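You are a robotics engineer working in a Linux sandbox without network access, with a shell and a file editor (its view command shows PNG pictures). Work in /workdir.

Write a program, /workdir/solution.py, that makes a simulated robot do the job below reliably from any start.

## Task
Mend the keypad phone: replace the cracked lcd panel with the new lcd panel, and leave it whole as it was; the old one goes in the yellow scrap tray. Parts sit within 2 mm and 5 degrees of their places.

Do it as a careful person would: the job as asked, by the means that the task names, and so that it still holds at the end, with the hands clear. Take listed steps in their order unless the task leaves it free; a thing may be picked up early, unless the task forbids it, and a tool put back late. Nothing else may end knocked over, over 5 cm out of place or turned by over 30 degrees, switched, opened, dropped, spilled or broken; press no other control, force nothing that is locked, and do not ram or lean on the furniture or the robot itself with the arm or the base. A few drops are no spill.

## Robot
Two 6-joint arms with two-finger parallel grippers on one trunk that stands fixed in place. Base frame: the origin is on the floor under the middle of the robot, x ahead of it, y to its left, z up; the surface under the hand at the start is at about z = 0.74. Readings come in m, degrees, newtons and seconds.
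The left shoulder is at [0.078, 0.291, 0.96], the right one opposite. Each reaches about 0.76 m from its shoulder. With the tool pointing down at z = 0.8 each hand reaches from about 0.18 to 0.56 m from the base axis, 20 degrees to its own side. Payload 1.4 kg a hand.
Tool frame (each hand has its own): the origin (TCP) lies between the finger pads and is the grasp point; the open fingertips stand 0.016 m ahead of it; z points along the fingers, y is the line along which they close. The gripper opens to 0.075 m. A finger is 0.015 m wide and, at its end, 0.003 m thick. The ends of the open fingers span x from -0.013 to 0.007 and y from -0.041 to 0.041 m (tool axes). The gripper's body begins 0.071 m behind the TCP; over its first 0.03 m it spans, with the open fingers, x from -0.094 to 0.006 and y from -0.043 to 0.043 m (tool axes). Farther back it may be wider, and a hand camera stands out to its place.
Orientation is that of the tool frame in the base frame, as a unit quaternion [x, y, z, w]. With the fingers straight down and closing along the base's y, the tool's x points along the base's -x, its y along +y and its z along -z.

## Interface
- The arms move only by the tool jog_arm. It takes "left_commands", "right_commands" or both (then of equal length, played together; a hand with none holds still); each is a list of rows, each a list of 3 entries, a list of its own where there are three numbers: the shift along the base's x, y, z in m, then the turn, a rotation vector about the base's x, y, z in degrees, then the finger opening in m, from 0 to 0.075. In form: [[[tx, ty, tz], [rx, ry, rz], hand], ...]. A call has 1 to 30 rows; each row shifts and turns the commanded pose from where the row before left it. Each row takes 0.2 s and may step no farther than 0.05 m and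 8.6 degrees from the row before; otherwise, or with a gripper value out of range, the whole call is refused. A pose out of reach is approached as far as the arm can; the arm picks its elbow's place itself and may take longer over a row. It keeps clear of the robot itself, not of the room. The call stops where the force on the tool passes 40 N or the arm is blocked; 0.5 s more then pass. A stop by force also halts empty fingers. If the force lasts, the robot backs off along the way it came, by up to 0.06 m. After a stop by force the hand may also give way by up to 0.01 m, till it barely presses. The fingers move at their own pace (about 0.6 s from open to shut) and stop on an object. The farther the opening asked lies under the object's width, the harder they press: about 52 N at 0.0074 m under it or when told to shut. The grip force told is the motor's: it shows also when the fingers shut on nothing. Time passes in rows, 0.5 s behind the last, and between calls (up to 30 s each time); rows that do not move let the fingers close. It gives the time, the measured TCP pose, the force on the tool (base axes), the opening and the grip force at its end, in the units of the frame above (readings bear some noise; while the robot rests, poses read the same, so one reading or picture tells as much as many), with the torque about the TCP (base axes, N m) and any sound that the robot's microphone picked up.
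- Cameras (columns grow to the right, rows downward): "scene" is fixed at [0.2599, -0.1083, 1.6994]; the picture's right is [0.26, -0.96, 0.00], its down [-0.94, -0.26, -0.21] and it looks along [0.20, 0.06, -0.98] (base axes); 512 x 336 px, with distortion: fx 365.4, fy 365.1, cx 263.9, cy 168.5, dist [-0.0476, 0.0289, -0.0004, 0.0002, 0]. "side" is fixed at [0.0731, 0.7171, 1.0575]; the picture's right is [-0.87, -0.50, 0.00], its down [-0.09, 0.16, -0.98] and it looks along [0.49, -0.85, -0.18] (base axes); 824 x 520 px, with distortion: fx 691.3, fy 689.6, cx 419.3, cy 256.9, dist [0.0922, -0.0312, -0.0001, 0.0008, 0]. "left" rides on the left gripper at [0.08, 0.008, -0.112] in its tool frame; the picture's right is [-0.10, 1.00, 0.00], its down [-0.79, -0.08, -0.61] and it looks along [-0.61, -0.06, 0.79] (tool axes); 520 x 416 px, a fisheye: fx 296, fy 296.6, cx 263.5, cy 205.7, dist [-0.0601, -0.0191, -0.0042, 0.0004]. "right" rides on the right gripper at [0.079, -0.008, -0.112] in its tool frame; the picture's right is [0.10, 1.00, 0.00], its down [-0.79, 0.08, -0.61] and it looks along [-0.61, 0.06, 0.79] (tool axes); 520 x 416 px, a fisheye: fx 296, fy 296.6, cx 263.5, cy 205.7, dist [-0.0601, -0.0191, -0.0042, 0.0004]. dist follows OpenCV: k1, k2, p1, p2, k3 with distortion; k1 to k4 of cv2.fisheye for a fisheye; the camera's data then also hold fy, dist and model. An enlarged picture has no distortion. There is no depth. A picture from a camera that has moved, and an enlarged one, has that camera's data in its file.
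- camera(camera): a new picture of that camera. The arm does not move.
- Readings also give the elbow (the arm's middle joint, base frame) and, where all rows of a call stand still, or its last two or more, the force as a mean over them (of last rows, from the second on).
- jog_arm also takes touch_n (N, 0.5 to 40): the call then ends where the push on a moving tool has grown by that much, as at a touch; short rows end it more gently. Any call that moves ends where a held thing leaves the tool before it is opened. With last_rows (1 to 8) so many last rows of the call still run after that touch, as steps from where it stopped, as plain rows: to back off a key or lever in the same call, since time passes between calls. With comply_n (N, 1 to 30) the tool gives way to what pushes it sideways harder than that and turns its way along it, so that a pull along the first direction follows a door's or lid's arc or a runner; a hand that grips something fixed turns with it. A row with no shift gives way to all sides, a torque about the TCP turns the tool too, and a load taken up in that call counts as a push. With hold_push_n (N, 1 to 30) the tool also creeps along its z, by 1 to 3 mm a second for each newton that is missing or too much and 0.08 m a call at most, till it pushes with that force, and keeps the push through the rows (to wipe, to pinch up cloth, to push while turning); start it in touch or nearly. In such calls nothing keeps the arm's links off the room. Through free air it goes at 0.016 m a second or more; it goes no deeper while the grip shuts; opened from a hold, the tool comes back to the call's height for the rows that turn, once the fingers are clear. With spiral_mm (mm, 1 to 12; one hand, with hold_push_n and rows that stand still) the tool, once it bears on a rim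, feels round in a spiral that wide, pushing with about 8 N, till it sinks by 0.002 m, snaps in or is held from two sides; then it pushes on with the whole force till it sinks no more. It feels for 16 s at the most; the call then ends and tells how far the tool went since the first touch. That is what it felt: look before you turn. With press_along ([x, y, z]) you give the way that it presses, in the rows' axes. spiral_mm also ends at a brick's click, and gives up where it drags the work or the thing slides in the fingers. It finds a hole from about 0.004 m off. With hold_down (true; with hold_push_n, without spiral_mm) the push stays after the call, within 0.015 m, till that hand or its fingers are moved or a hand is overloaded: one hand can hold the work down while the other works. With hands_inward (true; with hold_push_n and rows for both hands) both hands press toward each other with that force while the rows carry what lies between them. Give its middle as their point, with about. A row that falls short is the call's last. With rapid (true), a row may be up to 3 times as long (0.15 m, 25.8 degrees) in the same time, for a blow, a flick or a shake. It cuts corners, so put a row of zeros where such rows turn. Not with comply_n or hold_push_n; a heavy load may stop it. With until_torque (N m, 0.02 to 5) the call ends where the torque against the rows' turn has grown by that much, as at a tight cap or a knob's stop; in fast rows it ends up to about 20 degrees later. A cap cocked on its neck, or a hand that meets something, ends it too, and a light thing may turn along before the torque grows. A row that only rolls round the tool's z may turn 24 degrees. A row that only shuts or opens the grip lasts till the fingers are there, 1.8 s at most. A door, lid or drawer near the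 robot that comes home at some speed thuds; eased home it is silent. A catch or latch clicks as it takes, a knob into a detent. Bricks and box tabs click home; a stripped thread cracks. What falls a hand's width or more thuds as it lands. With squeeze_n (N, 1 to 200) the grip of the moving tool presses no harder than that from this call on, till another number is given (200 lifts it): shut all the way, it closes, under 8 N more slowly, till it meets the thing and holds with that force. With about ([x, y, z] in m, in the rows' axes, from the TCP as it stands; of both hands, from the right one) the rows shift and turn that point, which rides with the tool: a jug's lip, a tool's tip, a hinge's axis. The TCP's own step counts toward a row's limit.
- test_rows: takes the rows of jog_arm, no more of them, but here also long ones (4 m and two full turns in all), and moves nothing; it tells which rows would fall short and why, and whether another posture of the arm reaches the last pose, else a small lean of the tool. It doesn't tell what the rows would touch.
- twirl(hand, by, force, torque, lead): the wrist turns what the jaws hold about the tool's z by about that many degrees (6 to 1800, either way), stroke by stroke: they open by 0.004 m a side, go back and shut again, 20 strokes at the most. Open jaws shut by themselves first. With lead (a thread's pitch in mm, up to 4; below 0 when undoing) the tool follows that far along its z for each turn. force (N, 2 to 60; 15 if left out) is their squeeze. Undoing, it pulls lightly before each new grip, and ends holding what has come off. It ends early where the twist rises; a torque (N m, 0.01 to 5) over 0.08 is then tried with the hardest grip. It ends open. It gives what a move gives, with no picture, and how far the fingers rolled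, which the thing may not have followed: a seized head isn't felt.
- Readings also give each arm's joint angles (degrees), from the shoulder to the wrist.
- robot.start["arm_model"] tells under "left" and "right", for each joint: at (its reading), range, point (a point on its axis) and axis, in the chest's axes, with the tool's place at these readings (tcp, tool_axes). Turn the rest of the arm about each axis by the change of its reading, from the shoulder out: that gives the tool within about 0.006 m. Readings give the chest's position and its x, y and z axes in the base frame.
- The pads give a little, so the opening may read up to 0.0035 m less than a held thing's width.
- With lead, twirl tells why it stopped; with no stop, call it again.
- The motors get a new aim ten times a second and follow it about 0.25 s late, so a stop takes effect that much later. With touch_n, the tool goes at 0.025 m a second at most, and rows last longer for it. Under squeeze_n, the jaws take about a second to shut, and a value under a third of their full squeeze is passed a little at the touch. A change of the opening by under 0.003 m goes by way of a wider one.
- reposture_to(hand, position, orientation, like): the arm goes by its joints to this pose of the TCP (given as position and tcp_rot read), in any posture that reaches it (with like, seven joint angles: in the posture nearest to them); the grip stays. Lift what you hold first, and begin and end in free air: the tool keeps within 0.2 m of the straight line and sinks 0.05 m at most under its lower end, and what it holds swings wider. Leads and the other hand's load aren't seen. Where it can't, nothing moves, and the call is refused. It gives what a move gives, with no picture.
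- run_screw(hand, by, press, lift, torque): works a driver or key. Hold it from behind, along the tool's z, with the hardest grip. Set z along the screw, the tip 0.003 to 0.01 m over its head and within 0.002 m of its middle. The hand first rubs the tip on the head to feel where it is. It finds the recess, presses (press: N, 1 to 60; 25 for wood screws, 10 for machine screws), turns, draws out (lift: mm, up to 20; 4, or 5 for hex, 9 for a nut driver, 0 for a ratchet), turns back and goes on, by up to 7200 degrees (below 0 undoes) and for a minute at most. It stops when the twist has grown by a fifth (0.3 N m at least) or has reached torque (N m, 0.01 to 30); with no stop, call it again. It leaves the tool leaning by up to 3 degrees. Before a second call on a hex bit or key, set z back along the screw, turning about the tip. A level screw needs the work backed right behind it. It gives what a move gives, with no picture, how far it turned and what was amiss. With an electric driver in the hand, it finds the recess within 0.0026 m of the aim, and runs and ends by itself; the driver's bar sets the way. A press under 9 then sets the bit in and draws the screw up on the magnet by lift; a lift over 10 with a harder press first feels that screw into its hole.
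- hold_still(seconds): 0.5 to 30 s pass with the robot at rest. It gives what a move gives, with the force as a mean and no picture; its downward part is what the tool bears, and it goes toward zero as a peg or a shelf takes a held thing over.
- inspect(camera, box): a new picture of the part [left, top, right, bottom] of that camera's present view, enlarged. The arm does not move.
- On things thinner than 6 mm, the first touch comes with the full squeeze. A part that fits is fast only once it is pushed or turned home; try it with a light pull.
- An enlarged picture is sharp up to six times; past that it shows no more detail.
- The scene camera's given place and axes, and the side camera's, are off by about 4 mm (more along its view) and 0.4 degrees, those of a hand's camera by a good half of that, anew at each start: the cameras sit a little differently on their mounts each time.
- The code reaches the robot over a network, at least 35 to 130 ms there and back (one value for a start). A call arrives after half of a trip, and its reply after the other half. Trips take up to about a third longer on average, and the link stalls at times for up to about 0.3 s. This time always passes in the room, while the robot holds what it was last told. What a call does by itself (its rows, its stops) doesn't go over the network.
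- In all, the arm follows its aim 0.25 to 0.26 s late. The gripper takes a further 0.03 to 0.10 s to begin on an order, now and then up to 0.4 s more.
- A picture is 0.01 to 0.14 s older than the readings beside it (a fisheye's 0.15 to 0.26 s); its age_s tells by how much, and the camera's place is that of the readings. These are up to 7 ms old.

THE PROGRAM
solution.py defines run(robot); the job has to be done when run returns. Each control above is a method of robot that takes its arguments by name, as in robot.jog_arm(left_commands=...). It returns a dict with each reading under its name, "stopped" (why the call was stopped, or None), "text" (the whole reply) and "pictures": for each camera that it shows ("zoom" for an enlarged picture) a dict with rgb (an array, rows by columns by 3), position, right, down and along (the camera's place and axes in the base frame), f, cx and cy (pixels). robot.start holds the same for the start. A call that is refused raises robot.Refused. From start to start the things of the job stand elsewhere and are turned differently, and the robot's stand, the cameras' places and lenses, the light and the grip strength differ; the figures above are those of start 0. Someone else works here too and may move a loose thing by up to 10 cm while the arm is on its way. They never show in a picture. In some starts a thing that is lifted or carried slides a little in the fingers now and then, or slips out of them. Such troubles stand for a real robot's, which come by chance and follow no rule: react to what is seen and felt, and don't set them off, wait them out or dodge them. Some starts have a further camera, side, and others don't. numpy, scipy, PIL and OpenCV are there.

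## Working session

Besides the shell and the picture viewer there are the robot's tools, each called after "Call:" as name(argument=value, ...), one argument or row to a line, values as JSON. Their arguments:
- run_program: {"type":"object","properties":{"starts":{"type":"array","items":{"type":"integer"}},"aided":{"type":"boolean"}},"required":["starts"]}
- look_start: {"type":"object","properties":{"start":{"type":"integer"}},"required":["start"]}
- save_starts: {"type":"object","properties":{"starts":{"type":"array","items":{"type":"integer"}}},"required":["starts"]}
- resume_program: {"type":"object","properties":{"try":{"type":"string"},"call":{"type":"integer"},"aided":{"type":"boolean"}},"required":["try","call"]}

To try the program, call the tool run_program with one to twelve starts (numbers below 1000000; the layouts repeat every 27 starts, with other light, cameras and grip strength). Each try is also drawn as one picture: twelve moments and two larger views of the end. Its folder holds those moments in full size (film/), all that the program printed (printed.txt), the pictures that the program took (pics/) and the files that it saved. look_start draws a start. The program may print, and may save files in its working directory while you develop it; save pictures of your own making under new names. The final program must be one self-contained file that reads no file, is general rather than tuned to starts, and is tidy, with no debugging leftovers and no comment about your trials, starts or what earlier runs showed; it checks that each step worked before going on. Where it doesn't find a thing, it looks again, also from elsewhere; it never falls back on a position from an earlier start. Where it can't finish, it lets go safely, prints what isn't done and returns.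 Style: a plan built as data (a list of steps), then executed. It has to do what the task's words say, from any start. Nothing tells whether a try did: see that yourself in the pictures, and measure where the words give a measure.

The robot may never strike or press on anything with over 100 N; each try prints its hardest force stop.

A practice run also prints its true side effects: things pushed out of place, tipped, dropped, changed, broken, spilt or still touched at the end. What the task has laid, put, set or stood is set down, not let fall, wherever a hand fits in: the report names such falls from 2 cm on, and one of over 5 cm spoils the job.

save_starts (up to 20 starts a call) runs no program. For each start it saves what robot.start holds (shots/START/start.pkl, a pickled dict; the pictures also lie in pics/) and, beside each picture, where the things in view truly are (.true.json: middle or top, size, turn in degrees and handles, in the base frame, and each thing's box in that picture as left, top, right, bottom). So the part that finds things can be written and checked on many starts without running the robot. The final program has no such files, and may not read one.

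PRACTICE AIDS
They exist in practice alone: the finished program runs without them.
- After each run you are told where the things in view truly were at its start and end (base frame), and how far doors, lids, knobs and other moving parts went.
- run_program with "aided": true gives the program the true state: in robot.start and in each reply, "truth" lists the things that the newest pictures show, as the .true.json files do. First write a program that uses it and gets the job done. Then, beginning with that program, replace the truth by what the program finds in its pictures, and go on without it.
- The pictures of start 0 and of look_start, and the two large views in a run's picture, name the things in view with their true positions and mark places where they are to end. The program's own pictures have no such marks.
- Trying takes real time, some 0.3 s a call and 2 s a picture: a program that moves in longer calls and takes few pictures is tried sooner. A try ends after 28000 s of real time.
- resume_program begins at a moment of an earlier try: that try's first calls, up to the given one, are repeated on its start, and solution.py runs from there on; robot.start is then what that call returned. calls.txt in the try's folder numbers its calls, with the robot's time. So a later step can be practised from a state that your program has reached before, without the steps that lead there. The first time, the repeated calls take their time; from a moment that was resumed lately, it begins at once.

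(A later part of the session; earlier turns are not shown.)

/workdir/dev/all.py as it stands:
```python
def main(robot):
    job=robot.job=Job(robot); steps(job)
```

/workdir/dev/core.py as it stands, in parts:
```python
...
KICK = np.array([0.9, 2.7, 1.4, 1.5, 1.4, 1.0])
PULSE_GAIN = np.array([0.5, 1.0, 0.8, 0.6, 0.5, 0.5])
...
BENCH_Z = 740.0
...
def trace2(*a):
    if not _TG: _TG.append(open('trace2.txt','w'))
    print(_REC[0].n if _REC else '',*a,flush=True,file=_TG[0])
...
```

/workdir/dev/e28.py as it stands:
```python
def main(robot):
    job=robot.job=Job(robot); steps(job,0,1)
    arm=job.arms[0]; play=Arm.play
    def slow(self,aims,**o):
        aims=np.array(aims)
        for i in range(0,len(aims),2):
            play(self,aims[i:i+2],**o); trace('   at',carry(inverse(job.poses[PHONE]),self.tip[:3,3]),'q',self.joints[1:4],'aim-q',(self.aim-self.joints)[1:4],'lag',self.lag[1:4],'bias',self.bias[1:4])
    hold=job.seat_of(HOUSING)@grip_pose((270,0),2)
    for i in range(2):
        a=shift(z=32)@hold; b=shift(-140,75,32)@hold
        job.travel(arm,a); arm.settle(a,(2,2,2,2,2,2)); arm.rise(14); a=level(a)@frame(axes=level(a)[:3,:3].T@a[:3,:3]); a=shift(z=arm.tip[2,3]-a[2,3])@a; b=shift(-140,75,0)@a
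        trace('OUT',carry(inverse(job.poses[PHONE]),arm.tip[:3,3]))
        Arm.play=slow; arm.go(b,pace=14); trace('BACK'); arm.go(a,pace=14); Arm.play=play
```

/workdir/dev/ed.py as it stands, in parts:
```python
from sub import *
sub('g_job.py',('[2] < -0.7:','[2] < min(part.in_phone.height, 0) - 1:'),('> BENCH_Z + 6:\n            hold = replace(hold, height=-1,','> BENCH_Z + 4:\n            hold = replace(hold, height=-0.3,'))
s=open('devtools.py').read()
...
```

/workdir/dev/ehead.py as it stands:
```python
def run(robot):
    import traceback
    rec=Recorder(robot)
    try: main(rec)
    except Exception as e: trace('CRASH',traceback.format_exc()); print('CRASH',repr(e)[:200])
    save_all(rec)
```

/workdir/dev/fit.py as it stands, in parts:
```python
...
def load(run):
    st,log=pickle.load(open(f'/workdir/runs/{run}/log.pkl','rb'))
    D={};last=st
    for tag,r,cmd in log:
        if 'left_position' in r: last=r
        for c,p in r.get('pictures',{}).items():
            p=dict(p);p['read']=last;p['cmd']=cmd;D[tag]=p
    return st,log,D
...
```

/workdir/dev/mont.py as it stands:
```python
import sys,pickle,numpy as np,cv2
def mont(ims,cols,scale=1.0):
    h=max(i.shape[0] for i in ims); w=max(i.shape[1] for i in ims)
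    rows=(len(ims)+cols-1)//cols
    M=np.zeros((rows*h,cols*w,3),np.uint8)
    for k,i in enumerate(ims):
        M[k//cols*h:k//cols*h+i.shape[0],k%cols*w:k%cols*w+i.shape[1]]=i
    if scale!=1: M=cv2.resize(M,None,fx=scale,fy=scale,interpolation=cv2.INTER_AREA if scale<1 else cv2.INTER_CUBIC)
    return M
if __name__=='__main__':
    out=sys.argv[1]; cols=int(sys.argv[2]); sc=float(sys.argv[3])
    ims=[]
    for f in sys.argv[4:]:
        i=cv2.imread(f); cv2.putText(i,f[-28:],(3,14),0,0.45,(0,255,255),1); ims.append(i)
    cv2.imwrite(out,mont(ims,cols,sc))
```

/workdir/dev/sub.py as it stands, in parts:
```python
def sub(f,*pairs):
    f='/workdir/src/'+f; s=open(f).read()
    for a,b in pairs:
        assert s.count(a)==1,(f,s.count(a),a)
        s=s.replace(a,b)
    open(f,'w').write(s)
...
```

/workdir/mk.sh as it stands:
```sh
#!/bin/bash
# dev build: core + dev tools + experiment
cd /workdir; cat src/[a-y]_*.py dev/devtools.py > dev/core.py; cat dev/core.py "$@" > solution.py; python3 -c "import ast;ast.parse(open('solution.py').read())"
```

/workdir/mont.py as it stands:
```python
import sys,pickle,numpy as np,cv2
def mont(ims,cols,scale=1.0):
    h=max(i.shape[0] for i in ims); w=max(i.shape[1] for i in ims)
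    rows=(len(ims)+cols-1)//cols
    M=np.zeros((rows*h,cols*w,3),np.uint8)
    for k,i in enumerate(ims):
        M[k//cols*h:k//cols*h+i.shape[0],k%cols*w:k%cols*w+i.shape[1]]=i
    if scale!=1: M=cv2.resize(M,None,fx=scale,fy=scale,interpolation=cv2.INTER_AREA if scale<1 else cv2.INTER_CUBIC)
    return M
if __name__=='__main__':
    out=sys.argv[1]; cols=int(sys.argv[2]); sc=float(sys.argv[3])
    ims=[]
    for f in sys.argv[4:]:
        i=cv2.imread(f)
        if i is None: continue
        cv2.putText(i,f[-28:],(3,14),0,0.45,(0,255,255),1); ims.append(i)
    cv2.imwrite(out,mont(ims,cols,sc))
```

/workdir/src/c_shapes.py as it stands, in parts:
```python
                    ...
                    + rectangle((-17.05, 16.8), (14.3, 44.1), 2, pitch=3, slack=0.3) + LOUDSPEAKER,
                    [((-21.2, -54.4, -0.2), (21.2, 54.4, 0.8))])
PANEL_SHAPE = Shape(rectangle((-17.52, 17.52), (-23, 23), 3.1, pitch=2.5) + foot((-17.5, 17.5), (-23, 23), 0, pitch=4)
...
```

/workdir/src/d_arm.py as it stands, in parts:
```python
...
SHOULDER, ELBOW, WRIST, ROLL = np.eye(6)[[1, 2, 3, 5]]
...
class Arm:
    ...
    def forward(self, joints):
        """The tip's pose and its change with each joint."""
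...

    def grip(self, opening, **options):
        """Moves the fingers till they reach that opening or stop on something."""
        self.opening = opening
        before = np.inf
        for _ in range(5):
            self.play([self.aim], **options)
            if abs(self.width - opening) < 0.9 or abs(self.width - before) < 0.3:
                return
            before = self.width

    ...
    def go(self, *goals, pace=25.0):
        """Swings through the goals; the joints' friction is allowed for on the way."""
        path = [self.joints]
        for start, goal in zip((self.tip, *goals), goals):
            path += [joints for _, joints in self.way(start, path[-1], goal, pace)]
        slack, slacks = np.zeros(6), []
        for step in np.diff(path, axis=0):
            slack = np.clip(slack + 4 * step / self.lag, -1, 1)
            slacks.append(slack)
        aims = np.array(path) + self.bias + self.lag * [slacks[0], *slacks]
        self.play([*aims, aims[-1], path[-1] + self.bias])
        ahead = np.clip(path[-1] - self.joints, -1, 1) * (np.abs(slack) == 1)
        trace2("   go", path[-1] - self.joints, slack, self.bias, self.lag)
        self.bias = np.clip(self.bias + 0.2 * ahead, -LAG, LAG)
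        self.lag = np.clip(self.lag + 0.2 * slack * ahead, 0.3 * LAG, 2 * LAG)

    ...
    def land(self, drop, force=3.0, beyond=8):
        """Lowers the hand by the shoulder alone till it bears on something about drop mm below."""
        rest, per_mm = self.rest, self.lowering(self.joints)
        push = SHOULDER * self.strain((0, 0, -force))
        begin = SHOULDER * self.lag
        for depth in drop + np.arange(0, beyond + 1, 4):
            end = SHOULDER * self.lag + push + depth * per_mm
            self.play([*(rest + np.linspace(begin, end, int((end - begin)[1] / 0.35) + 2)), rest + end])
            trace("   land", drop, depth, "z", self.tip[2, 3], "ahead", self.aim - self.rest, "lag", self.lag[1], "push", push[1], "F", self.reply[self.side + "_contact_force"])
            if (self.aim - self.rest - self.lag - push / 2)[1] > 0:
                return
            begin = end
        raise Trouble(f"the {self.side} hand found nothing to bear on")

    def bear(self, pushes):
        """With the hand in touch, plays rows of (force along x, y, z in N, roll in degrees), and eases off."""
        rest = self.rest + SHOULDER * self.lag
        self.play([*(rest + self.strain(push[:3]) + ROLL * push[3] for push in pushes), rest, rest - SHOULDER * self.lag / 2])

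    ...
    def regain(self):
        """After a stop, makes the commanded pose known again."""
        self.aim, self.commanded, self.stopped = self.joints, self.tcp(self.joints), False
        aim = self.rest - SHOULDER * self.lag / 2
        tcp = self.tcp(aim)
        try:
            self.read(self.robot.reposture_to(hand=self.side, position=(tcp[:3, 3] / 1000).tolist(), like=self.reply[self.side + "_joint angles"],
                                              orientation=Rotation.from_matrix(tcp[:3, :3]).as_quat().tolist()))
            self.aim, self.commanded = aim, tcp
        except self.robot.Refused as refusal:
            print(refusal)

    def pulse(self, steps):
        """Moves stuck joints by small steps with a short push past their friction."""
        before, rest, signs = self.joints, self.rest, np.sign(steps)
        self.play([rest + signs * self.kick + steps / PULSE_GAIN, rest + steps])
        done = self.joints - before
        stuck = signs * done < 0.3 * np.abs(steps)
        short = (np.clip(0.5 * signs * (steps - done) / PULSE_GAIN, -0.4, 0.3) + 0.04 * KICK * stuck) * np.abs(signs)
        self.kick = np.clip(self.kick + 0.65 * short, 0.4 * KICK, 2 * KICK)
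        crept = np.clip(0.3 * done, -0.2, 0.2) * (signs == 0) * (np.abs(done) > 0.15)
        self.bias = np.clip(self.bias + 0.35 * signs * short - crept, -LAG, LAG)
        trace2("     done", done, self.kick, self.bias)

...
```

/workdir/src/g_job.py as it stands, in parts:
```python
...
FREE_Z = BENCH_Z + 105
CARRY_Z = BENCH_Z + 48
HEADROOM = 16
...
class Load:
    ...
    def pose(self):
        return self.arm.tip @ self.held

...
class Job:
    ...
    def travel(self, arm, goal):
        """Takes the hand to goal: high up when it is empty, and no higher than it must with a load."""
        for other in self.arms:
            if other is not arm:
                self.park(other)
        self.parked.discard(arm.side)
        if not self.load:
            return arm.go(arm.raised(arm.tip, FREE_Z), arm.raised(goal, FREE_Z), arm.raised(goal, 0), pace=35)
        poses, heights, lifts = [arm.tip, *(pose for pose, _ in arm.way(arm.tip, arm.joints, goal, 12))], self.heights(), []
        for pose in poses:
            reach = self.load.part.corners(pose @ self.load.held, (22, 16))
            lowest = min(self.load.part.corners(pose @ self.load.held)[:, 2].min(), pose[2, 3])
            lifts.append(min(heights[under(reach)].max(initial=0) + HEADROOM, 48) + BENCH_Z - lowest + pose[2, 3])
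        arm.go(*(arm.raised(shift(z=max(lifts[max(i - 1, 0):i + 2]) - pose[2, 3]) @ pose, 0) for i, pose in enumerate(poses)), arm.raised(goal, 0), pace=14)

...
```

View /workdir/v/o.png

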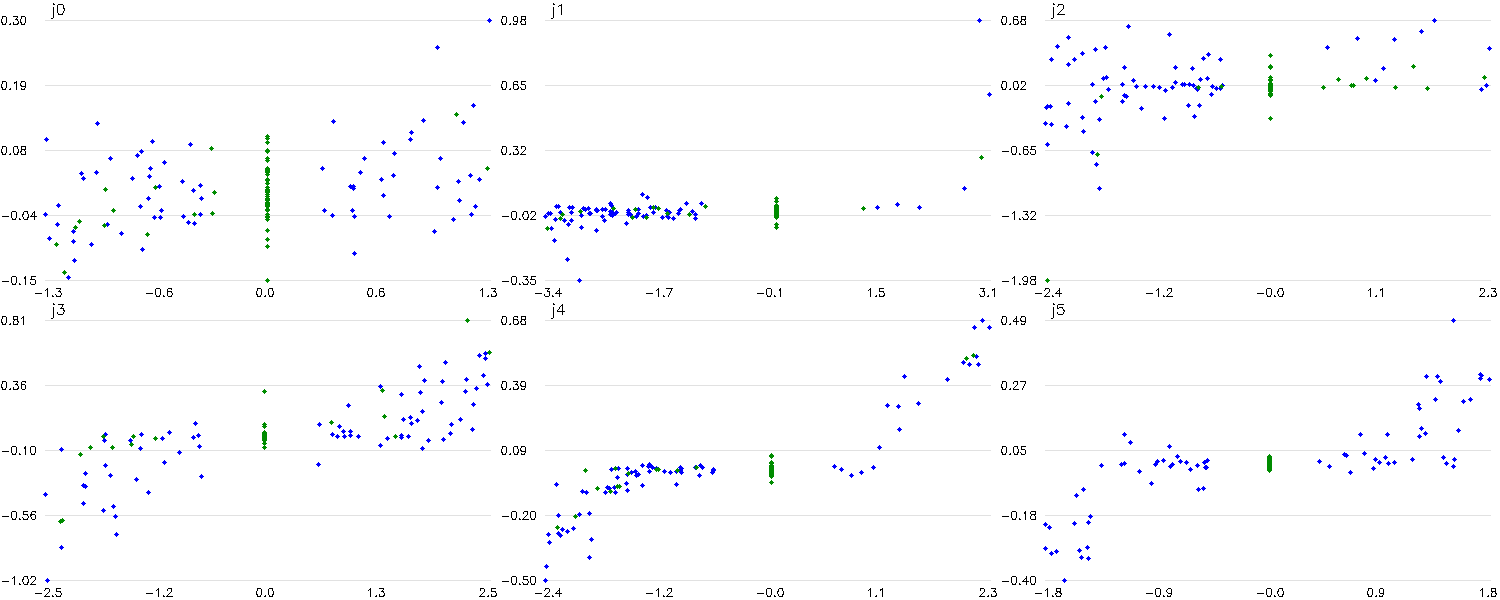

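```bash
cd /workdir/dev && python3 - <<'E'
from off import *
runs,P,G=pickle.load(open('/workdir/v/fr.pkl','rb'))
for j in range(6):
    R=np.array([(p['run']*2+p['side'],abs(p['lever'][1]),p['aims'][0][j]-p['q0'][j],p['aims'][1][j]-p['q0'][j],p['q1'][j]-p['q0'][j],p['q0'][2]) for p in P if abs(p['aims'][0][j]-p['aims'][1][j])>0.5*KICK[j] and abs(p['aims'][0][j]-p['q0'][j])>0.5*KICK[j]])
    print('joint',j,len(R))
    for lo,hi in ((3,6),(6,7),(7,8),(8,8.7),(8.7,12)):
        o=[]
        for s in (-1,1):
            m=(R[:,1]>=lo)&(R[:,1]<hi)&(np.sign(R[:,2])==s)
            if m.sum()<6: o.append(' '*52); continue
            x,y=s*R[m,2],s*R[m,4]
            f=least_squares(lambda t:np.maximum(0,PULSE_GAIN[j]*(x-t[0]))-y,[np.median(x)-0.3],loss='soft_l1',f_scale=0.1)
            o.append('T %.2f n %3d stuck %.2f med %.2f rms %.2f max %.2f'%(f.x[0],m.sum(),(y<0.05).mean(),np.median(np.abs(f.fun)),f.fun.std(),y.max()))
        print('  ',lo,hi,*o,sep=' | ')
E
```

```text
joint 0 1334
   | 3 | 6 | T 0.81 n  82 stuck 0.32 med 0.12 rms 0.15 max 1.37 | T 0.98 n 240 stuck 0.29 med 0.10 rms 0.18 max 0.99
   | 6 | 7 | T 0.86 n  59 stuck 0.24 med 0.06 rms 0.12 max 0.68 | T 0.92 n  68 stuck 0.35 med 0.07 rms 0.11 max 0.76
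   | 7 | 8 | T 1.07 n  61 stuck 0.31 med 0.06 rms 0.09 max 0.50 | T 0.88 n  69 stuck 0.23 med 0.06 rms 0.11 max 0.48
   | 8 | 8.7 | T 0.78 n  64 stuck 0.27 med 0.05 rms 0.08 max 0.49 | T 0.86 n 161 stuck 0.28 med 0.06 rms 0.09 max 0.64
   | 8.7 | 12 | T 0.89 n 196 stuck 0.22 med 0.07 rms 0.12 max 1.51 | T 0.86 n 334 stuck 0.25 med 0.06 rms 0.10 max 0.94
joint 1 1370
   | 3 | 6 | T 2.22 n  17 stuck 0.06 med 0.39 rms 0.37 max 1.69 | T 7.38 n 369 stuck 0.23 med 0.77 rms 0.65 max 2.28
   | 6 | 7 | T 3.70 n  10 stuck 0.10 med 0.08 rms 0.19 max 1.48 | T 2.60 n 134 stuck 0.09 med 0.24 rms 0.89 max 2.20
   | 7 | 8 | T 2.84 n   7 stuck 0.14 med 0.05 rms 0.10 max 0.79 | T 7.54 n 160 stuck 0.24 med 0.34 rms 0.49 max 1.70
   | 8 | 8.7 | T 3.60 n  45 stuck 0.18 med 0.12 rms 0.23 max 0.97 | T 2.80 n 177 stuck 0.16 med 0.18 rms 0.33 max 2.38
   | 8.7 | 12 | T 3.49 n 164 stuck 0.24 med 0.18 rms 0.35 max 2.57 | T 3.06 n 287 stuck 0.15 med 0.27 rms 0.58 max 3.41
joint 2 589
   | 3 | 6 |                                                      | T 2.52 n  53 stuck 0.11 med 0.35 rms 0.42 max 1.32
   | 6 | 7 |                                                      | T 1.33 n  28 stuck 0.14 med 0.25 rms 0.42 max 2.16
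   | 7 | 8 |                                                      | T 2.33 n  46 stuck 0.09 med 0.41 rms 0.46 max 1.30
   | 8 | 8.7 | T 1.71 n  15 stuck 0.07 med 0.33 rms 0.43 max 1.09 | T 1.26 n 140 stuck 0.08 med 0.34 rms 0.59 max 2.92
   | 8.7 | 12 | T 1.85 n  63 stuck 0.33 med 0.43 rms 0.66 max 2.46 | T 1.25 n 238 stuck 0.11 med 0.50 rms 0.82 max 3.20
joint 3 1667
   | 3 | 6 | T 1.68 n 344 stuck 0.30 med 0.45 rms 0.92 max 1.78 | T 1.00 n  25 stuck 0.04 med 0.12 rms 0.17 max 0.68
   | 6 | 7 | T 1.33 n 134 stuck 0.20 med 0.20 rms 0.77 max 1.73 | T 1.08 n  19 stuck 0.11 med 0.09 rms 0.13 max 1.21
   | 7 | 8 | T 1.21 n 115 stuck 0.05 med 0.17 rms 0.38 max 2.00 | T 1.68 n  57 stuck 0.26 med 0.09 rms 0.19 max 0.86
   | 8 | 8.7 | T 1.00 n 242 stuck 0.03 med 0.17 rms 0.30 max 1.99 | T 1.22 n  74 stuck 0.32 med 0.10 rms 0.19 max 1.02
   | 8.7 | 12 | T 1.10 n 460 stuck 0.12 med 0.25 rms 0.41 max 2.40 | T 1.42 n 197 stuck 0.30 med 0.20 rms 0.45 max 2.45
joint 4 1506
   | 3 | 6 | T 1.27 n  64 stuck 0.17 med 0.06 rms 0.14 max 1.08 | T 4.56 n 265 stuck 0.34 med 0.11 rms 0.17 max 0.80
   | 6 | 7 | T 3.52 n  52 stuck 0.37 med 0.09 rms 0.12 max 0.40 | T 1.26 n  77 stuck 0.17 med 0.05 rms 0.09 max 1.40
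   | 7 | 8 | T 4.23 n 109 stuck 0.48 med 0.08 rms 0.19 max 1.24 | T 1.25 n  58 stuck 0.09 med 0.05 rms 0.07 max 0.73
   | 8 | 8.7 | T 1.31 n 111 stuck 0.16 med 0.05 rms 0.08 max 1.20 | T 1.13 n 152 stuck 0.12 med 0.07 rms 0.10 max 1.29
   | 8.7 | 12 | T 1.38 n 271 stuck 0.22 med 0.06 rms 0.13 max 1.40 | T 1.19 n 347 stuck 0.14 med 0.06 rms 0.13 max 1.39
joint 5 1461
   | 3 | 6 | T 1.23 n  93 stuck 0.28 med 0.08 rms 0.12 max 0.69 | T 1.30 n 209 stuck 0.37 med 0.07 rms 0.12 max 0.80
   | 6 | 7 | T 1.18 n  59 stuck 0.25 med 0.08 rms 0.13 max 0.50 | T 1.19 n  71 stuck 0.34 med 0.06 rms 0.08 max 1.11
   | 7 | 8 | T 1.34 n  68 stuck 0.24 med 0.08 rms 0.10 max 0.79 | T 1.33 n 100 stuck 0.33 med 0.06 rms 0.08 max 0.40
   | 8 | 8.7 | T 1.27 n 124 stuck 0.32 med 0.04 rms 0.08 max 0.58 | T 1.30 n 145 stuck 0.23 med 0.07 rms 0.09 max 0.71
   | 8.7 | 12 | T 1.13 n 259 stuck 0.28 med 0.08 rms 0.11 max 0.80 | T 1.16 n 333 stuck 0.30 med 0.06 rms 0.10 max 0.99
```

```bash
cd /workdir/dev && python3 - <<'E'
from off import *
runs,P,G=pickle.load(open('/workdir/v/fr.pkl','rb'))
real=[{int(l.split()[0]) for l in open(r+'/trace2.txt',errors='ignore') if '  done' in l} for r in runs]
P=[p for p in P if p['c']+1 in real[p['run']]]; print(len(P)); pickle.dump((runs,P,G),open('/workdir/v/fr2.pkl','wb'))
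for j in (1,2,3):
    R=np.array([(p['run']*2+p['side'],abs(p['lever'][1]),p['aims'][0][j]-p['q0'][j],p['aims'][1][j]-p['q0'][j],p['q1'][j]-p['q0'][j],p['q0'][2],p['aims'][1][j]-p['q0'][j]-p['model'][2][j],p['model'][1][j]) for p in P if abs(p['aims'][0][j]-p['aims'][1][j])>0.3*KICK[j]])
    print('joint',j,len(R))
    for lo,hi in ((3,6),(6,7),(7,8),(8,8.7),(8.7,12)):
        o=[]
        for s in (-1,1):
            m=(R[:,1]>=lo)&(R[:,1]<hi)&(np.sign(R[:,2])==s)
            if m.sum()<6: o.append(' '*62); continue
            x,y,w=s*R[m,2],s*R[m,4],s*R[m,6]
            T=(x-y/PULSE_GAIN[j]); e=y-w
            o.append('T %.2f±%.2f n %3d stuck %.2f want %.2f err %+.2f±%.2f q95 %.2f'%(np.median(T[y>0.05]),T[y>0.05].std(),m.sum(),(y<0.05).mean(),np.median(w),np.median(e),e.std(),np.quantile(e,.95)))
        print('  ',lo,hi,*o,sep=' | ')
E
```

```text
2064
joint 1 1369
   | 3 | 6 | T 2.19±0.34 n  17 stuck 0.06 want 0.45 err +0.40±0.38 q95 0.90 | T 2.21±1.28 n 369 stuck 0.23 want 0.89 err -0.02±0.55 q95 0.69
   | 6 | 7 | T 3.28±0.41 n  10 stuck 0.10 want 0.34 err +0.04±0.34 q95 0.68 | T 2.56±0.79 n 134 stuck 0.09 want 0.83 err +0.00±0.38 q95 0.46
   | 7 | 8 | T 2.84±0.10 n   7 stuck 0.14 want 0.26 err -0.09±0.24 q95 0.40 | T 2.73±1.06 n 160 stuck 0.24 want 0.53 err -0.26±0.29 q95 0.26
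   | 8 | 8.7 | T 3.18±0.47 n  45 stuck 0.18 want 0.19 err +0.00±0.21 q95 0.39 | T 2.70±0.36 n 177 stuck 0.16 want 0.71 err -0.16±0.33 q95 0.32
   | 8.7 | 12 | T 3.29±0.42 n 164 stuck 0.24 want 0.25 err -0.07±0.33 q95 0.53 | T 2.91±0.52 n 286 stuck 0.15 want 0.64 err -0.16±0.48 q95 0.69
joint 2 600
   | 3 | 6 |                                                                | T 1.10±0.72 n  53 stuck 0.11 want 0.58 err -0.13±0.35 q95 0.45
   | 6 | 7 |                                                                | T 1.27±0.53 n  28 stuck 0.14 want 0.64 err -0.03±0.38 q95 0.36
   | 7 | 8 |                                                                | T 1.73±0.72 n  47 stuck 0.09 want 0.82 err -0.22±0.43 q95 0.48
   | 8 | 8.7 | T 1.71±0.53 n  15 stuck 0.07 want 0.57 err -0.12±0.41 q95 0.52 | T 1.12±0.71 n 140 stuck 0.08 want 0.75 err +0.04±0.51 q95 0.95
   | 8.7 | 12 | T 1.41±0.74 n  63 stuck 0.32 want 0.63 err -0.18±0.61 q95 0.93 | T 1.09±0.90 n 248 stuck 0.12 want 0.88 err -0.00±0.70 q95 1.17
joint 3 1697
   | 3 | 6 | T 1.22±1.09 n 341 stuck 0.30 want 0.93 err -0.13±0.45 q95 0.31 | T 0.95±0.29 n  25 stuck 0.04 want 0.18 err +0.10±0.17 q95 0.40
   | 6 | 7 | T 1.12±0.80 n 135 stuck 0.20 want 0.76 err -0.02±0.33 q95 0.25 | T 1.03±0.24 n  20 stuck 0.15 want 0.20 err -0.01±0.15 q95 0.21
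   | 7 | 8 | T 1.19±0.65 n 115 stuck 0.05 want 0.82 err +0.01±0.31 q95 0.44 | T 1.46±0.41 n  58 stuck 0.26 want 0.13 err -0.03±0.19 q95 0.44
   | 8 | 8.7 | T 0.96±0.49 n 245 stuck 0.03 want 0.81 err +0.08±0.27 q95 0.50 | T 0.98±0.33 n  77 stuck 0.36 want 0.16 err -0.08±0.17 q95 0.23
   | 8.7 | 12 | T 0.97±0.65 n 477 stuck 0.15 want 0.53 err +0.00±0.36 q95 0.65 | T 0.99±0.73 n 204 stuck 0.30 want 0.22 err -0.02±0.40 q95 0.67
```

```bash
cd /workdir && python3 - <<'E'
import sys; sys.path.insert(0,'dev')
from sub import sub
sub('d_arm.py',
('''    def grip(self, opening, **options):
''','''    def burden(self, joints):
        """The joints' friction as a share of the usual; the shoulder's grows as the arm reaches out."""
        return 1 - SHOULDER * (self.forward(joints)[1][2, 1] + 7) / 10

    @property
    def sinking(self):
        """How far the aims must lie ahead of rest for the shoulder to begin to lower the hand."""
        return SHOULDER * self.lag * self.burden(self.joints)

    def grip(self, opening, **options):
'''),
("aims = np.array(path) + self.bias + self.lag * [slacks[0], *slacks]","aims = np.array(path) + self.bias + self.lag * [slacks[0], *slacks] * [self.burden(joints) for joints in path]"),
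('''        begin = SHOULDER * self.lag
''','''        begin = sinking = self.sinking
'''),
("end = SHOULDER * self.lag + push + depth * per_mm","end = sinking + push + depth * per_mm"),
('"lag", self.lag[1], "push"','"lag", sinking[1], "push"'),
("if (self.aim - self.rest - self.lag - push / 2)[1] > 0:","if (self.aim - self.rest - sinking - push / 2)[1] > 0:"),
("        rest = self.rest + SHOULDER * self.lag\n","        rest = self.rest + self.sinking\n"),
("rest, rest - SHOULDER * self.lag / 2])","rest, rest - self.sinking / 2])"),
("aim = self.rest - SHOULDER * self.lag / 2","aim = self.rest - self.sinking / 2"),
("rest + signs * self.kick + steps / PULSE_GAIN","rest + signs * self.kick * self.burden(before) + steps / PULSE_GAIN"),
)
sub('c_shapes.py',("[((-21.2, -54.4, -0.2), (21.2, 54.4, 0.8))])","[((-21.2, -54.4, -0.2), (21.2, 54.4, 0.8)), ((-9.5, -45, 0), (9.5, -31, 4.9)), ((-3.8, -22.8, 0), (3.8, -15.2, 5.1))])"))
sub('g_job.py',("+ HEADROOM, 48) + BENCH_Z - lowest + pose[2, 3])","+ HEADROOM + BENCH_Z, CARRY_Z) - lowest + pose[2, 3])"),("CARRY_Z = BENCH_Z + 48","CARRY_Z = BENCH_Z + 49"))
E
./mk.sh dev/ehead.py dev/e28.py
```

```text
(no output)
```

Call:
run_program(
  starts=[41,46],
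)

```text
start 41: the program ran to its end; ended at 74 s after 58 calls; force stops 0; side effects: none; picture: runs/061_start41/film.png
truly, at the start (base frame, m): new lcd panel middle [0.448, -0.047, 0.742], turned -57.0 degrees; front housing middle [0.53, 0.042, 0.768], turned -90.0 degrees; rear housing middle [0.53, 0.042, 0.772], turned -90.0 degrees; red back cover middle [0.53, 0.042, 0.777], turned -90.0 degrees; scrap tray top [0.575, -0.107, 0.744], turned -96.0 degrees; purple cell middle [0.455, -0.283, 0.772], turned 98.0 degrees; purple cell middle [0.455, -0.333, 0.772], turned 145.0 degrees; purple cell middle [0.505, -0.283, 0.772], turned -90.0 degrees; purple cell middle [0.505, -0.333, 0.772], turned -43.0 degrees; purple cell middle [0.455, -0.383, 0.772], turned -168.0 degrees; yellow scrap tray middle [0.575, -0.107, 0.752], turned -96.0 degrees; purple cell middle [0.505, -0.383, 0.772], turned 4.0 degrees; purple cell middle [0.455, -0.433, 0.772], turned -121.0 degrees; purple cell middle [0.505, -0.433, 0.772], turned 51.0 degrees; blue control board middle [0.59, -0.358, 0.755], turned -92.0 degrees
truly, at the end (base frame, m): new lcd panel middle [0.448, -0.047, 0.742], turned -57.0 degrees; front housing middle [0.53, 0.042, 0.768], turned -90.0 degrees; rear housing middle [0.53, 0.042, 0.772], turned -90.0 degrees; red back cover middle [0.53, 0.042, 0.777], turned -90.0 degrees; scrap tray top [0.575, -0.107, 0.744], turned -96.0 degrees; yellow scrap tray middle [0.575, -0.107, 0.752], turned -96.0 degrees; leaflet middle [0.793, 0.026, 0.873], turned -93.0 degrees; purple cell middle [0.455, -0.433, 0.772], turned -121.0 degrees; purple cell middle [0.505, -0.283, 0.772], turned -90.0 degrees; purple cell middle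 [0.455, -0.383, 0.772], turned -168.0 degrees; purple cell middle [0.455, -0.283, 0.772], turned 98.0 degrees; purple cell middle [0.455, -0.333, 0.772], turned 145.0 degrees; purple cell middle [0.505, -0.433, 0.772], turned 51.0 degrees; purple cell middle [0.505, -0.383, 0.772], turned 4.0 degrees; purple cell middle [0.505, -0.333, 0.772], turned -43.0 degrees; power bank base middle [0.515, -0.553, 0.794], turned -90.0 degrees

start 46: the program ran to its end; ended at 82 s after 62 calls; force stops 0; side effects: none; picture: runs/061_start46/film.png
truly, at the start (base frame, m): new lcd panel middle [0.41, -0.064, 0.742], turned -101.0 degrees; front housing middle [0.53, 0.042, 0.768], turned -90.0 degrees; rear housing middle [0.53, 0.042, 0.772], turned -90.0 degrees; red back cover middle [0.53, 0.042, 0.777], turned -90.0 degrees; scrap tray top [0.595, -0.143, 0.744], turned -108.0 degrees; purple cell middle [0.455, -0.283, 0.772], turned 98.0 degrees; purple cell middle [0.505, -0.283, 0.772], turned -90.0 degrees; purple cell middle [0.455, -0.333, 0.772], turned 145.0 degrees; purple cell middle [0.505, -0.333, 0.772], turned -43.0 degrees; purple cell middle [0.455, -0.383, 0.772], turned -168.0 degrees; yellow scrap tray middle [0.595, -0.143, 0.752], turned -108.0 degrees; purple cell middle [0.505, -0.383, 0.772], turned 4.0 degrees; purple cell middle [0.455, -0.433, 0.772], turned -121.0 degrees; purple cell middle [0.505, -0.433, 0.772], turned 51.0 degrees; blue control board middle [0.59, -0.358, 0.755], turned -92.0 degrees
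truly, at the end (base frame, m): new lcd panel middle [0.41, -0.064, 0.742], turned -101.0 degrees; front housing middle [0.53, 0.042, 0.768], turned -90.0 degrees; rear housing middle [0.53, 0.042, 0.772], turned -90.0 degrees; red back cover middle [0.53, 0.042, 0.777], turned -90.0 degrees; scrap tray top [0.595, -0.143, 0.744], turned -108.0 degrees; yellow scrap tray middle [0.595, -0.143, 0.752], turned -108.0 degrees; leaflet middle [0.805, 0.043, 0.873], turned -93.0 degrees; purple cell middle [0.455, -0.433, 0.772], turned -121.0 degrees; purple cell middle [0.455, -0.383, 0.772], turned -168.0 degrees; purple cell middle [0.505, -0.283, 0.772], turned -90.0 degrees; purple cell middle [0.455, -0.283, 0.772], turned 98.0 degrees; purple cell middle [0.455, -0.333, 0.772], turned 145.0 degrees; purple cell middle [0.505, -0.433, 0.772], turned 51.0 degrees; purple cell middle [0.505, -0.383, 0.772], turned 4.0 degrees; purple cell middle [0.505, -0.333, 0.772], turned -43.0 degrees; power bank base middle [0.515, -0.553, 0.794], turned -90.0 degrees
```

```bash
cd /workdir; for s in 41 46; do grep -a "OUT\|BACK\|  at" runs/061_start$s/trace.txt | sed 's/  */ /g; s/\[ /[/g' | cut -c1-130 | head -24; done
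```

```text
OUT [0.04 -0.08 74.23]
 at [-5.87 4.62 72.33] q [66.58 36.19 78.41] aim-q [-2.34 1.31 -1.16] lag [1.60 1.36 0.78] bias [-0.01 -0.50 0.26]
 at [-20.31 15.07 74.45] q [59.11 50.11 72.09] aim-q [-1.65 0.55 -1.16] lag [1.60 1.36 0.78] bias [-0.01 -0.50 0.26]
 at [-38.39 25.29 74.28] q [52.74 62.08 66.60] aim-q [-2.01 1.30 -1.58] lag [1.60 1.36 0.78] bias [-0.01 -0.50 0.26]
 at [-63.91 38.85 73.98] q [45.41 75.43 60.62] aim-q [-1.51 0.46 -1.19] lag [1.60 1.36 0.78] bias [-0.01 -0.50 0.26]
 at [-91.66 51.95 73.35] q [38.73 87.21 55.59] aim-q [-1.83 1.04 -1.40] lag [1.60 1.36 0.78] bias [-0.01 -0.50 0.26]
 at [-122.24 67.90 74.60] q [31.02 99.69 50.08] aim-q [-1.41 0.76 -0.68] lag [1.60 1.36 0.78] bias [-0.01 -0.50 0.26]
 at [-139.64 77.00 74.92] q [27.30 105.47 48.07] aim-q [-1.45 1.01 -0.87] lag [1.60 1.36 0.78] bias [-0.01 -0.50 0.26]
 at [-140.09 75.38 74.83] q [27.33 105.44 48.02] aim-q [-0.02 -0.32 -0.04] lag [1.60 1.36 0.78] bias [-0.01 -0.50 0.26]
BACK
 at [-117.92 63.17 77.21] q [31.38 98.53 50.14] aim-q [1.32 -1.00 1.11] lag [1.60 1.39 0.84] bias [-0.01 -0.47 0.20]
 at [-84.31 46.13 77.17] q [38.79 86.31 54.72] aim-q [1.43 -1.02 1.33] lag [1.60 1.39 0.84] bias [-0.01 -0.47 0.20]
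 at [-57.10 31.82 75.92] q [45.80 74.39 59.68] aim-q [1.64 -1.49 1.61] lag [1.60 1.39 0.84] bias [-0.01 -0.47 0.20]
 at [-33.67 18.91 75.19] q [52.67 62.11 65.03] aim-q [1.78 -1.77 1.87] lag [1.60 1.39 0.84] bias [-0.01 -0.47 0.20]
 at [-15.42 10.23 75.18] q [59.39 49.50 71.11] aim-q [1.94 -1.93 1.71] lag [1.60 1.39 0.84] bias [-0.01 -0.47 0.20]
 at [-2.71 1.18 74.71] q [66.18 36.50 77.32] aim-q [2.05 -2.15 1.84] lag [1.60 1.39 0.84] bias [-0.01 -0.47 0.20]
 at [-0.74 -1.11 74.78] q [69.61 29.69 81.27] aim-q [2.23 -2.40 1.35] lag [1.60 1.39 0.84] bias [-0.01 -0.47 0.20]
 at [1.11 -0.17 79.19] q [69.61 28.70 81.89] aim-q [0.31 -0.03 -0.11] lag [1.60 1.39 0.84] bias [-0.01 -0.47 0.20]
OUT [2.93 -0.35 78.71]
 at [-5.62 6.47 74.21] q [67.36 34.17 80.08] aim-q [-2.17 0.39 -0.95] lag [1.49 1.20 0.40] bias [-0.12 -0.41 0.18]
 at [-16.79 14.09 77.42] q [59.70 48.31 72.92] aim-q [-1.54 -0.06 -0.31] lag [1.49 1.20 0.40] bias [-0.12 -0.41 0.18]
 at [-35.50 25.55 78.62] q [53.19 60.21 68.02] aim-q [-2.00 1.21 -1.49] lag [1.49 1.20 0.40] bias [-0.12 -0.41 0.18]
 at [-60.92 37.98 78.11] q [45.98 73.41 62.22] aim-q [-1.86 0.96 -1.40] lag [1.49 1.20 0.40] bias [-0.12 -0.41 0.18]
 at [-88.61 52.41 79.16] q [38.37 86.40 56.31] aim-q [-1.52 0.73 -0.83] lag [1.49 1.20 0.40] bias [-0.12 -0.41 0.18]
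OUT [-0.74 -0.29 75.74]
 at [-3.87 3.68 73.69] q [62.58 43.81 72.51] aim-q [-3.11 2.45 -2.01] lag [1.41 0.38 0.96] bias [-0.11 -0.04 -0.18]
 at [-22.09 11.98 76.15] q [55.80 56.12 67.33] aim-q [-2.52 1.93 -2.37] lag [1.41 0.38 0.96] bias [-0.11 -0.04 -0.18]
 at [-41.86 21.70 77.35] q [49.31 67.81 62.00] aim-q [-2.21 1.70 -2.26] lag [1.41 0.38 0.96] bias [-0.11 -0.04 -0.18]
 at [-66.27 35.21 75.84] q [42.79 79.79 56.60] aim-q [-1.95 0.99 -1.77] lag [1.41 0.38 0.96] bias [-0.11 -0.04 -0.18]
 at [-93.86 49.88 77.18] q [35.94 91.19 51.96] aim-q [-1.54 0.70 -1.72] lag [1.41 0.38 0.96] bias [-0.11 -0.04 -0.18]
 at [-123.75 63.97 76.99] q [29.39 101.87 47.78] aim-q [-1.65 0.97 -1.72] lag [1.41 0.38 0.96] bias [-0.11 -0.04 -0.18]
 at [-138.11 71.09 76.09] q [25.93 107.51 44.98] aim-q [-1.64 0.74 -0.84] lag [1.41 0.38 0.96] bias [-0.11 -0.04 -0.18]
 at [-137.99 71.01 75.55] q [26.01 107.51 44.90] aim-q [-0.42 0.36 0.21] lag [1.41 0.38 0.96] bias [-0.11 -0.04 -0.18]
BACK
 at [-123.59 62.65 71.90] q [29.82 102.51 46.40] aim-q [0.95 -0.88 1.26] lag [1.48 0.46 0.89] bias [-0.17 0.04 -0.10]
 at [-89.47 48.12 72.96] q [36.52 91.32 50.40] aim-q [1.11 -0.72 1.61] lag [1.48 0.46 0.89] bias [-0.17 0.04 -0.10]
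 at [-64.43 35.65 71.35] q [42.63 81.22 54.50] aim-q [1.60 -1.80 2.25] lag [1.48 0.46 0.89] bias [-0.17 0.04 -0.10]
 at [-39.73 22.85 71.77] q [48.89 69.97 59.26] aim-q [1.77 -1.90 2.55] lag [1.48 0.46 0.89] bias [-0.17 0.04 -0.10]
 at [-19.09 11.22 72.37] q [55.58 57.50 65.20] aim-q [1.40 -0.97 1.97] lag [1.48 0.46 0.89] bias [-0.17 0.04 -0.10]
 at [-5.01 4.75 72.78] q [61.41 46.31 70.90] aim-q [1.87 -1.67 1.98] lag [1.48 0.46 0.89] bias [-0.17 0.04 -0.10]
 at [-2.10 0.99 72.27] q [64.47 40.48 74.30] aim-q [2.02 -2.01 1.60] lag [1.48 0.46 0.89] bias [-0.17 0.04 -0.10]
 at [-0.20 1.05 75.36] q [64.51 39.70 74.69] aim-q [0.21 -0.77 0.33] lag [1.48 0.46 0.89] bias [-0.17 0.04 -0.10]
OUT [-0.76 2.46 71.36]
 at [-4.44 5.78 70.87] q [63.60 42.41 73.71] aim-q [-3.50 2.83 -2.60] lag [1.75 0.90 1.23] bias [-0.36 -0.05 -0.33]
 at [-21.18 13.89 74.91] q [55.75 56.49 66.91] aim-q [-1.97 0.89 -1.70] lag [1.75 0.90 1.23] bias [-0.36 -0.05 -0.33]
 at [-40.84 25.31 74.09] q [49.51 68.19 61.57] aim-q [-2.04 1.00 -1.92] lag [1.75 0.90 1.23] bias [-0.36 -0.05 -0.33]
 at [-64.48 36.93 73.99] q [43.10 79.68 56.38] aim-q [-2.02 1.12 -2.00] lag [1.75 0.90 1.23] bias [-0.36 -0.05 -0.33]
 at [-93.13 49.99 72.45] q [36.49 91.41 51.21] aim-q [-1.97 0.87 -1.77] lag [1.75 0.90 1.23] bias [-0.36 -0.05 -0.33]
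```

```bash
cd /workdir; ./mk.sh dev/ehead.py dev/all.py; cp -r src v/src_062
```

```text
(no output)
```

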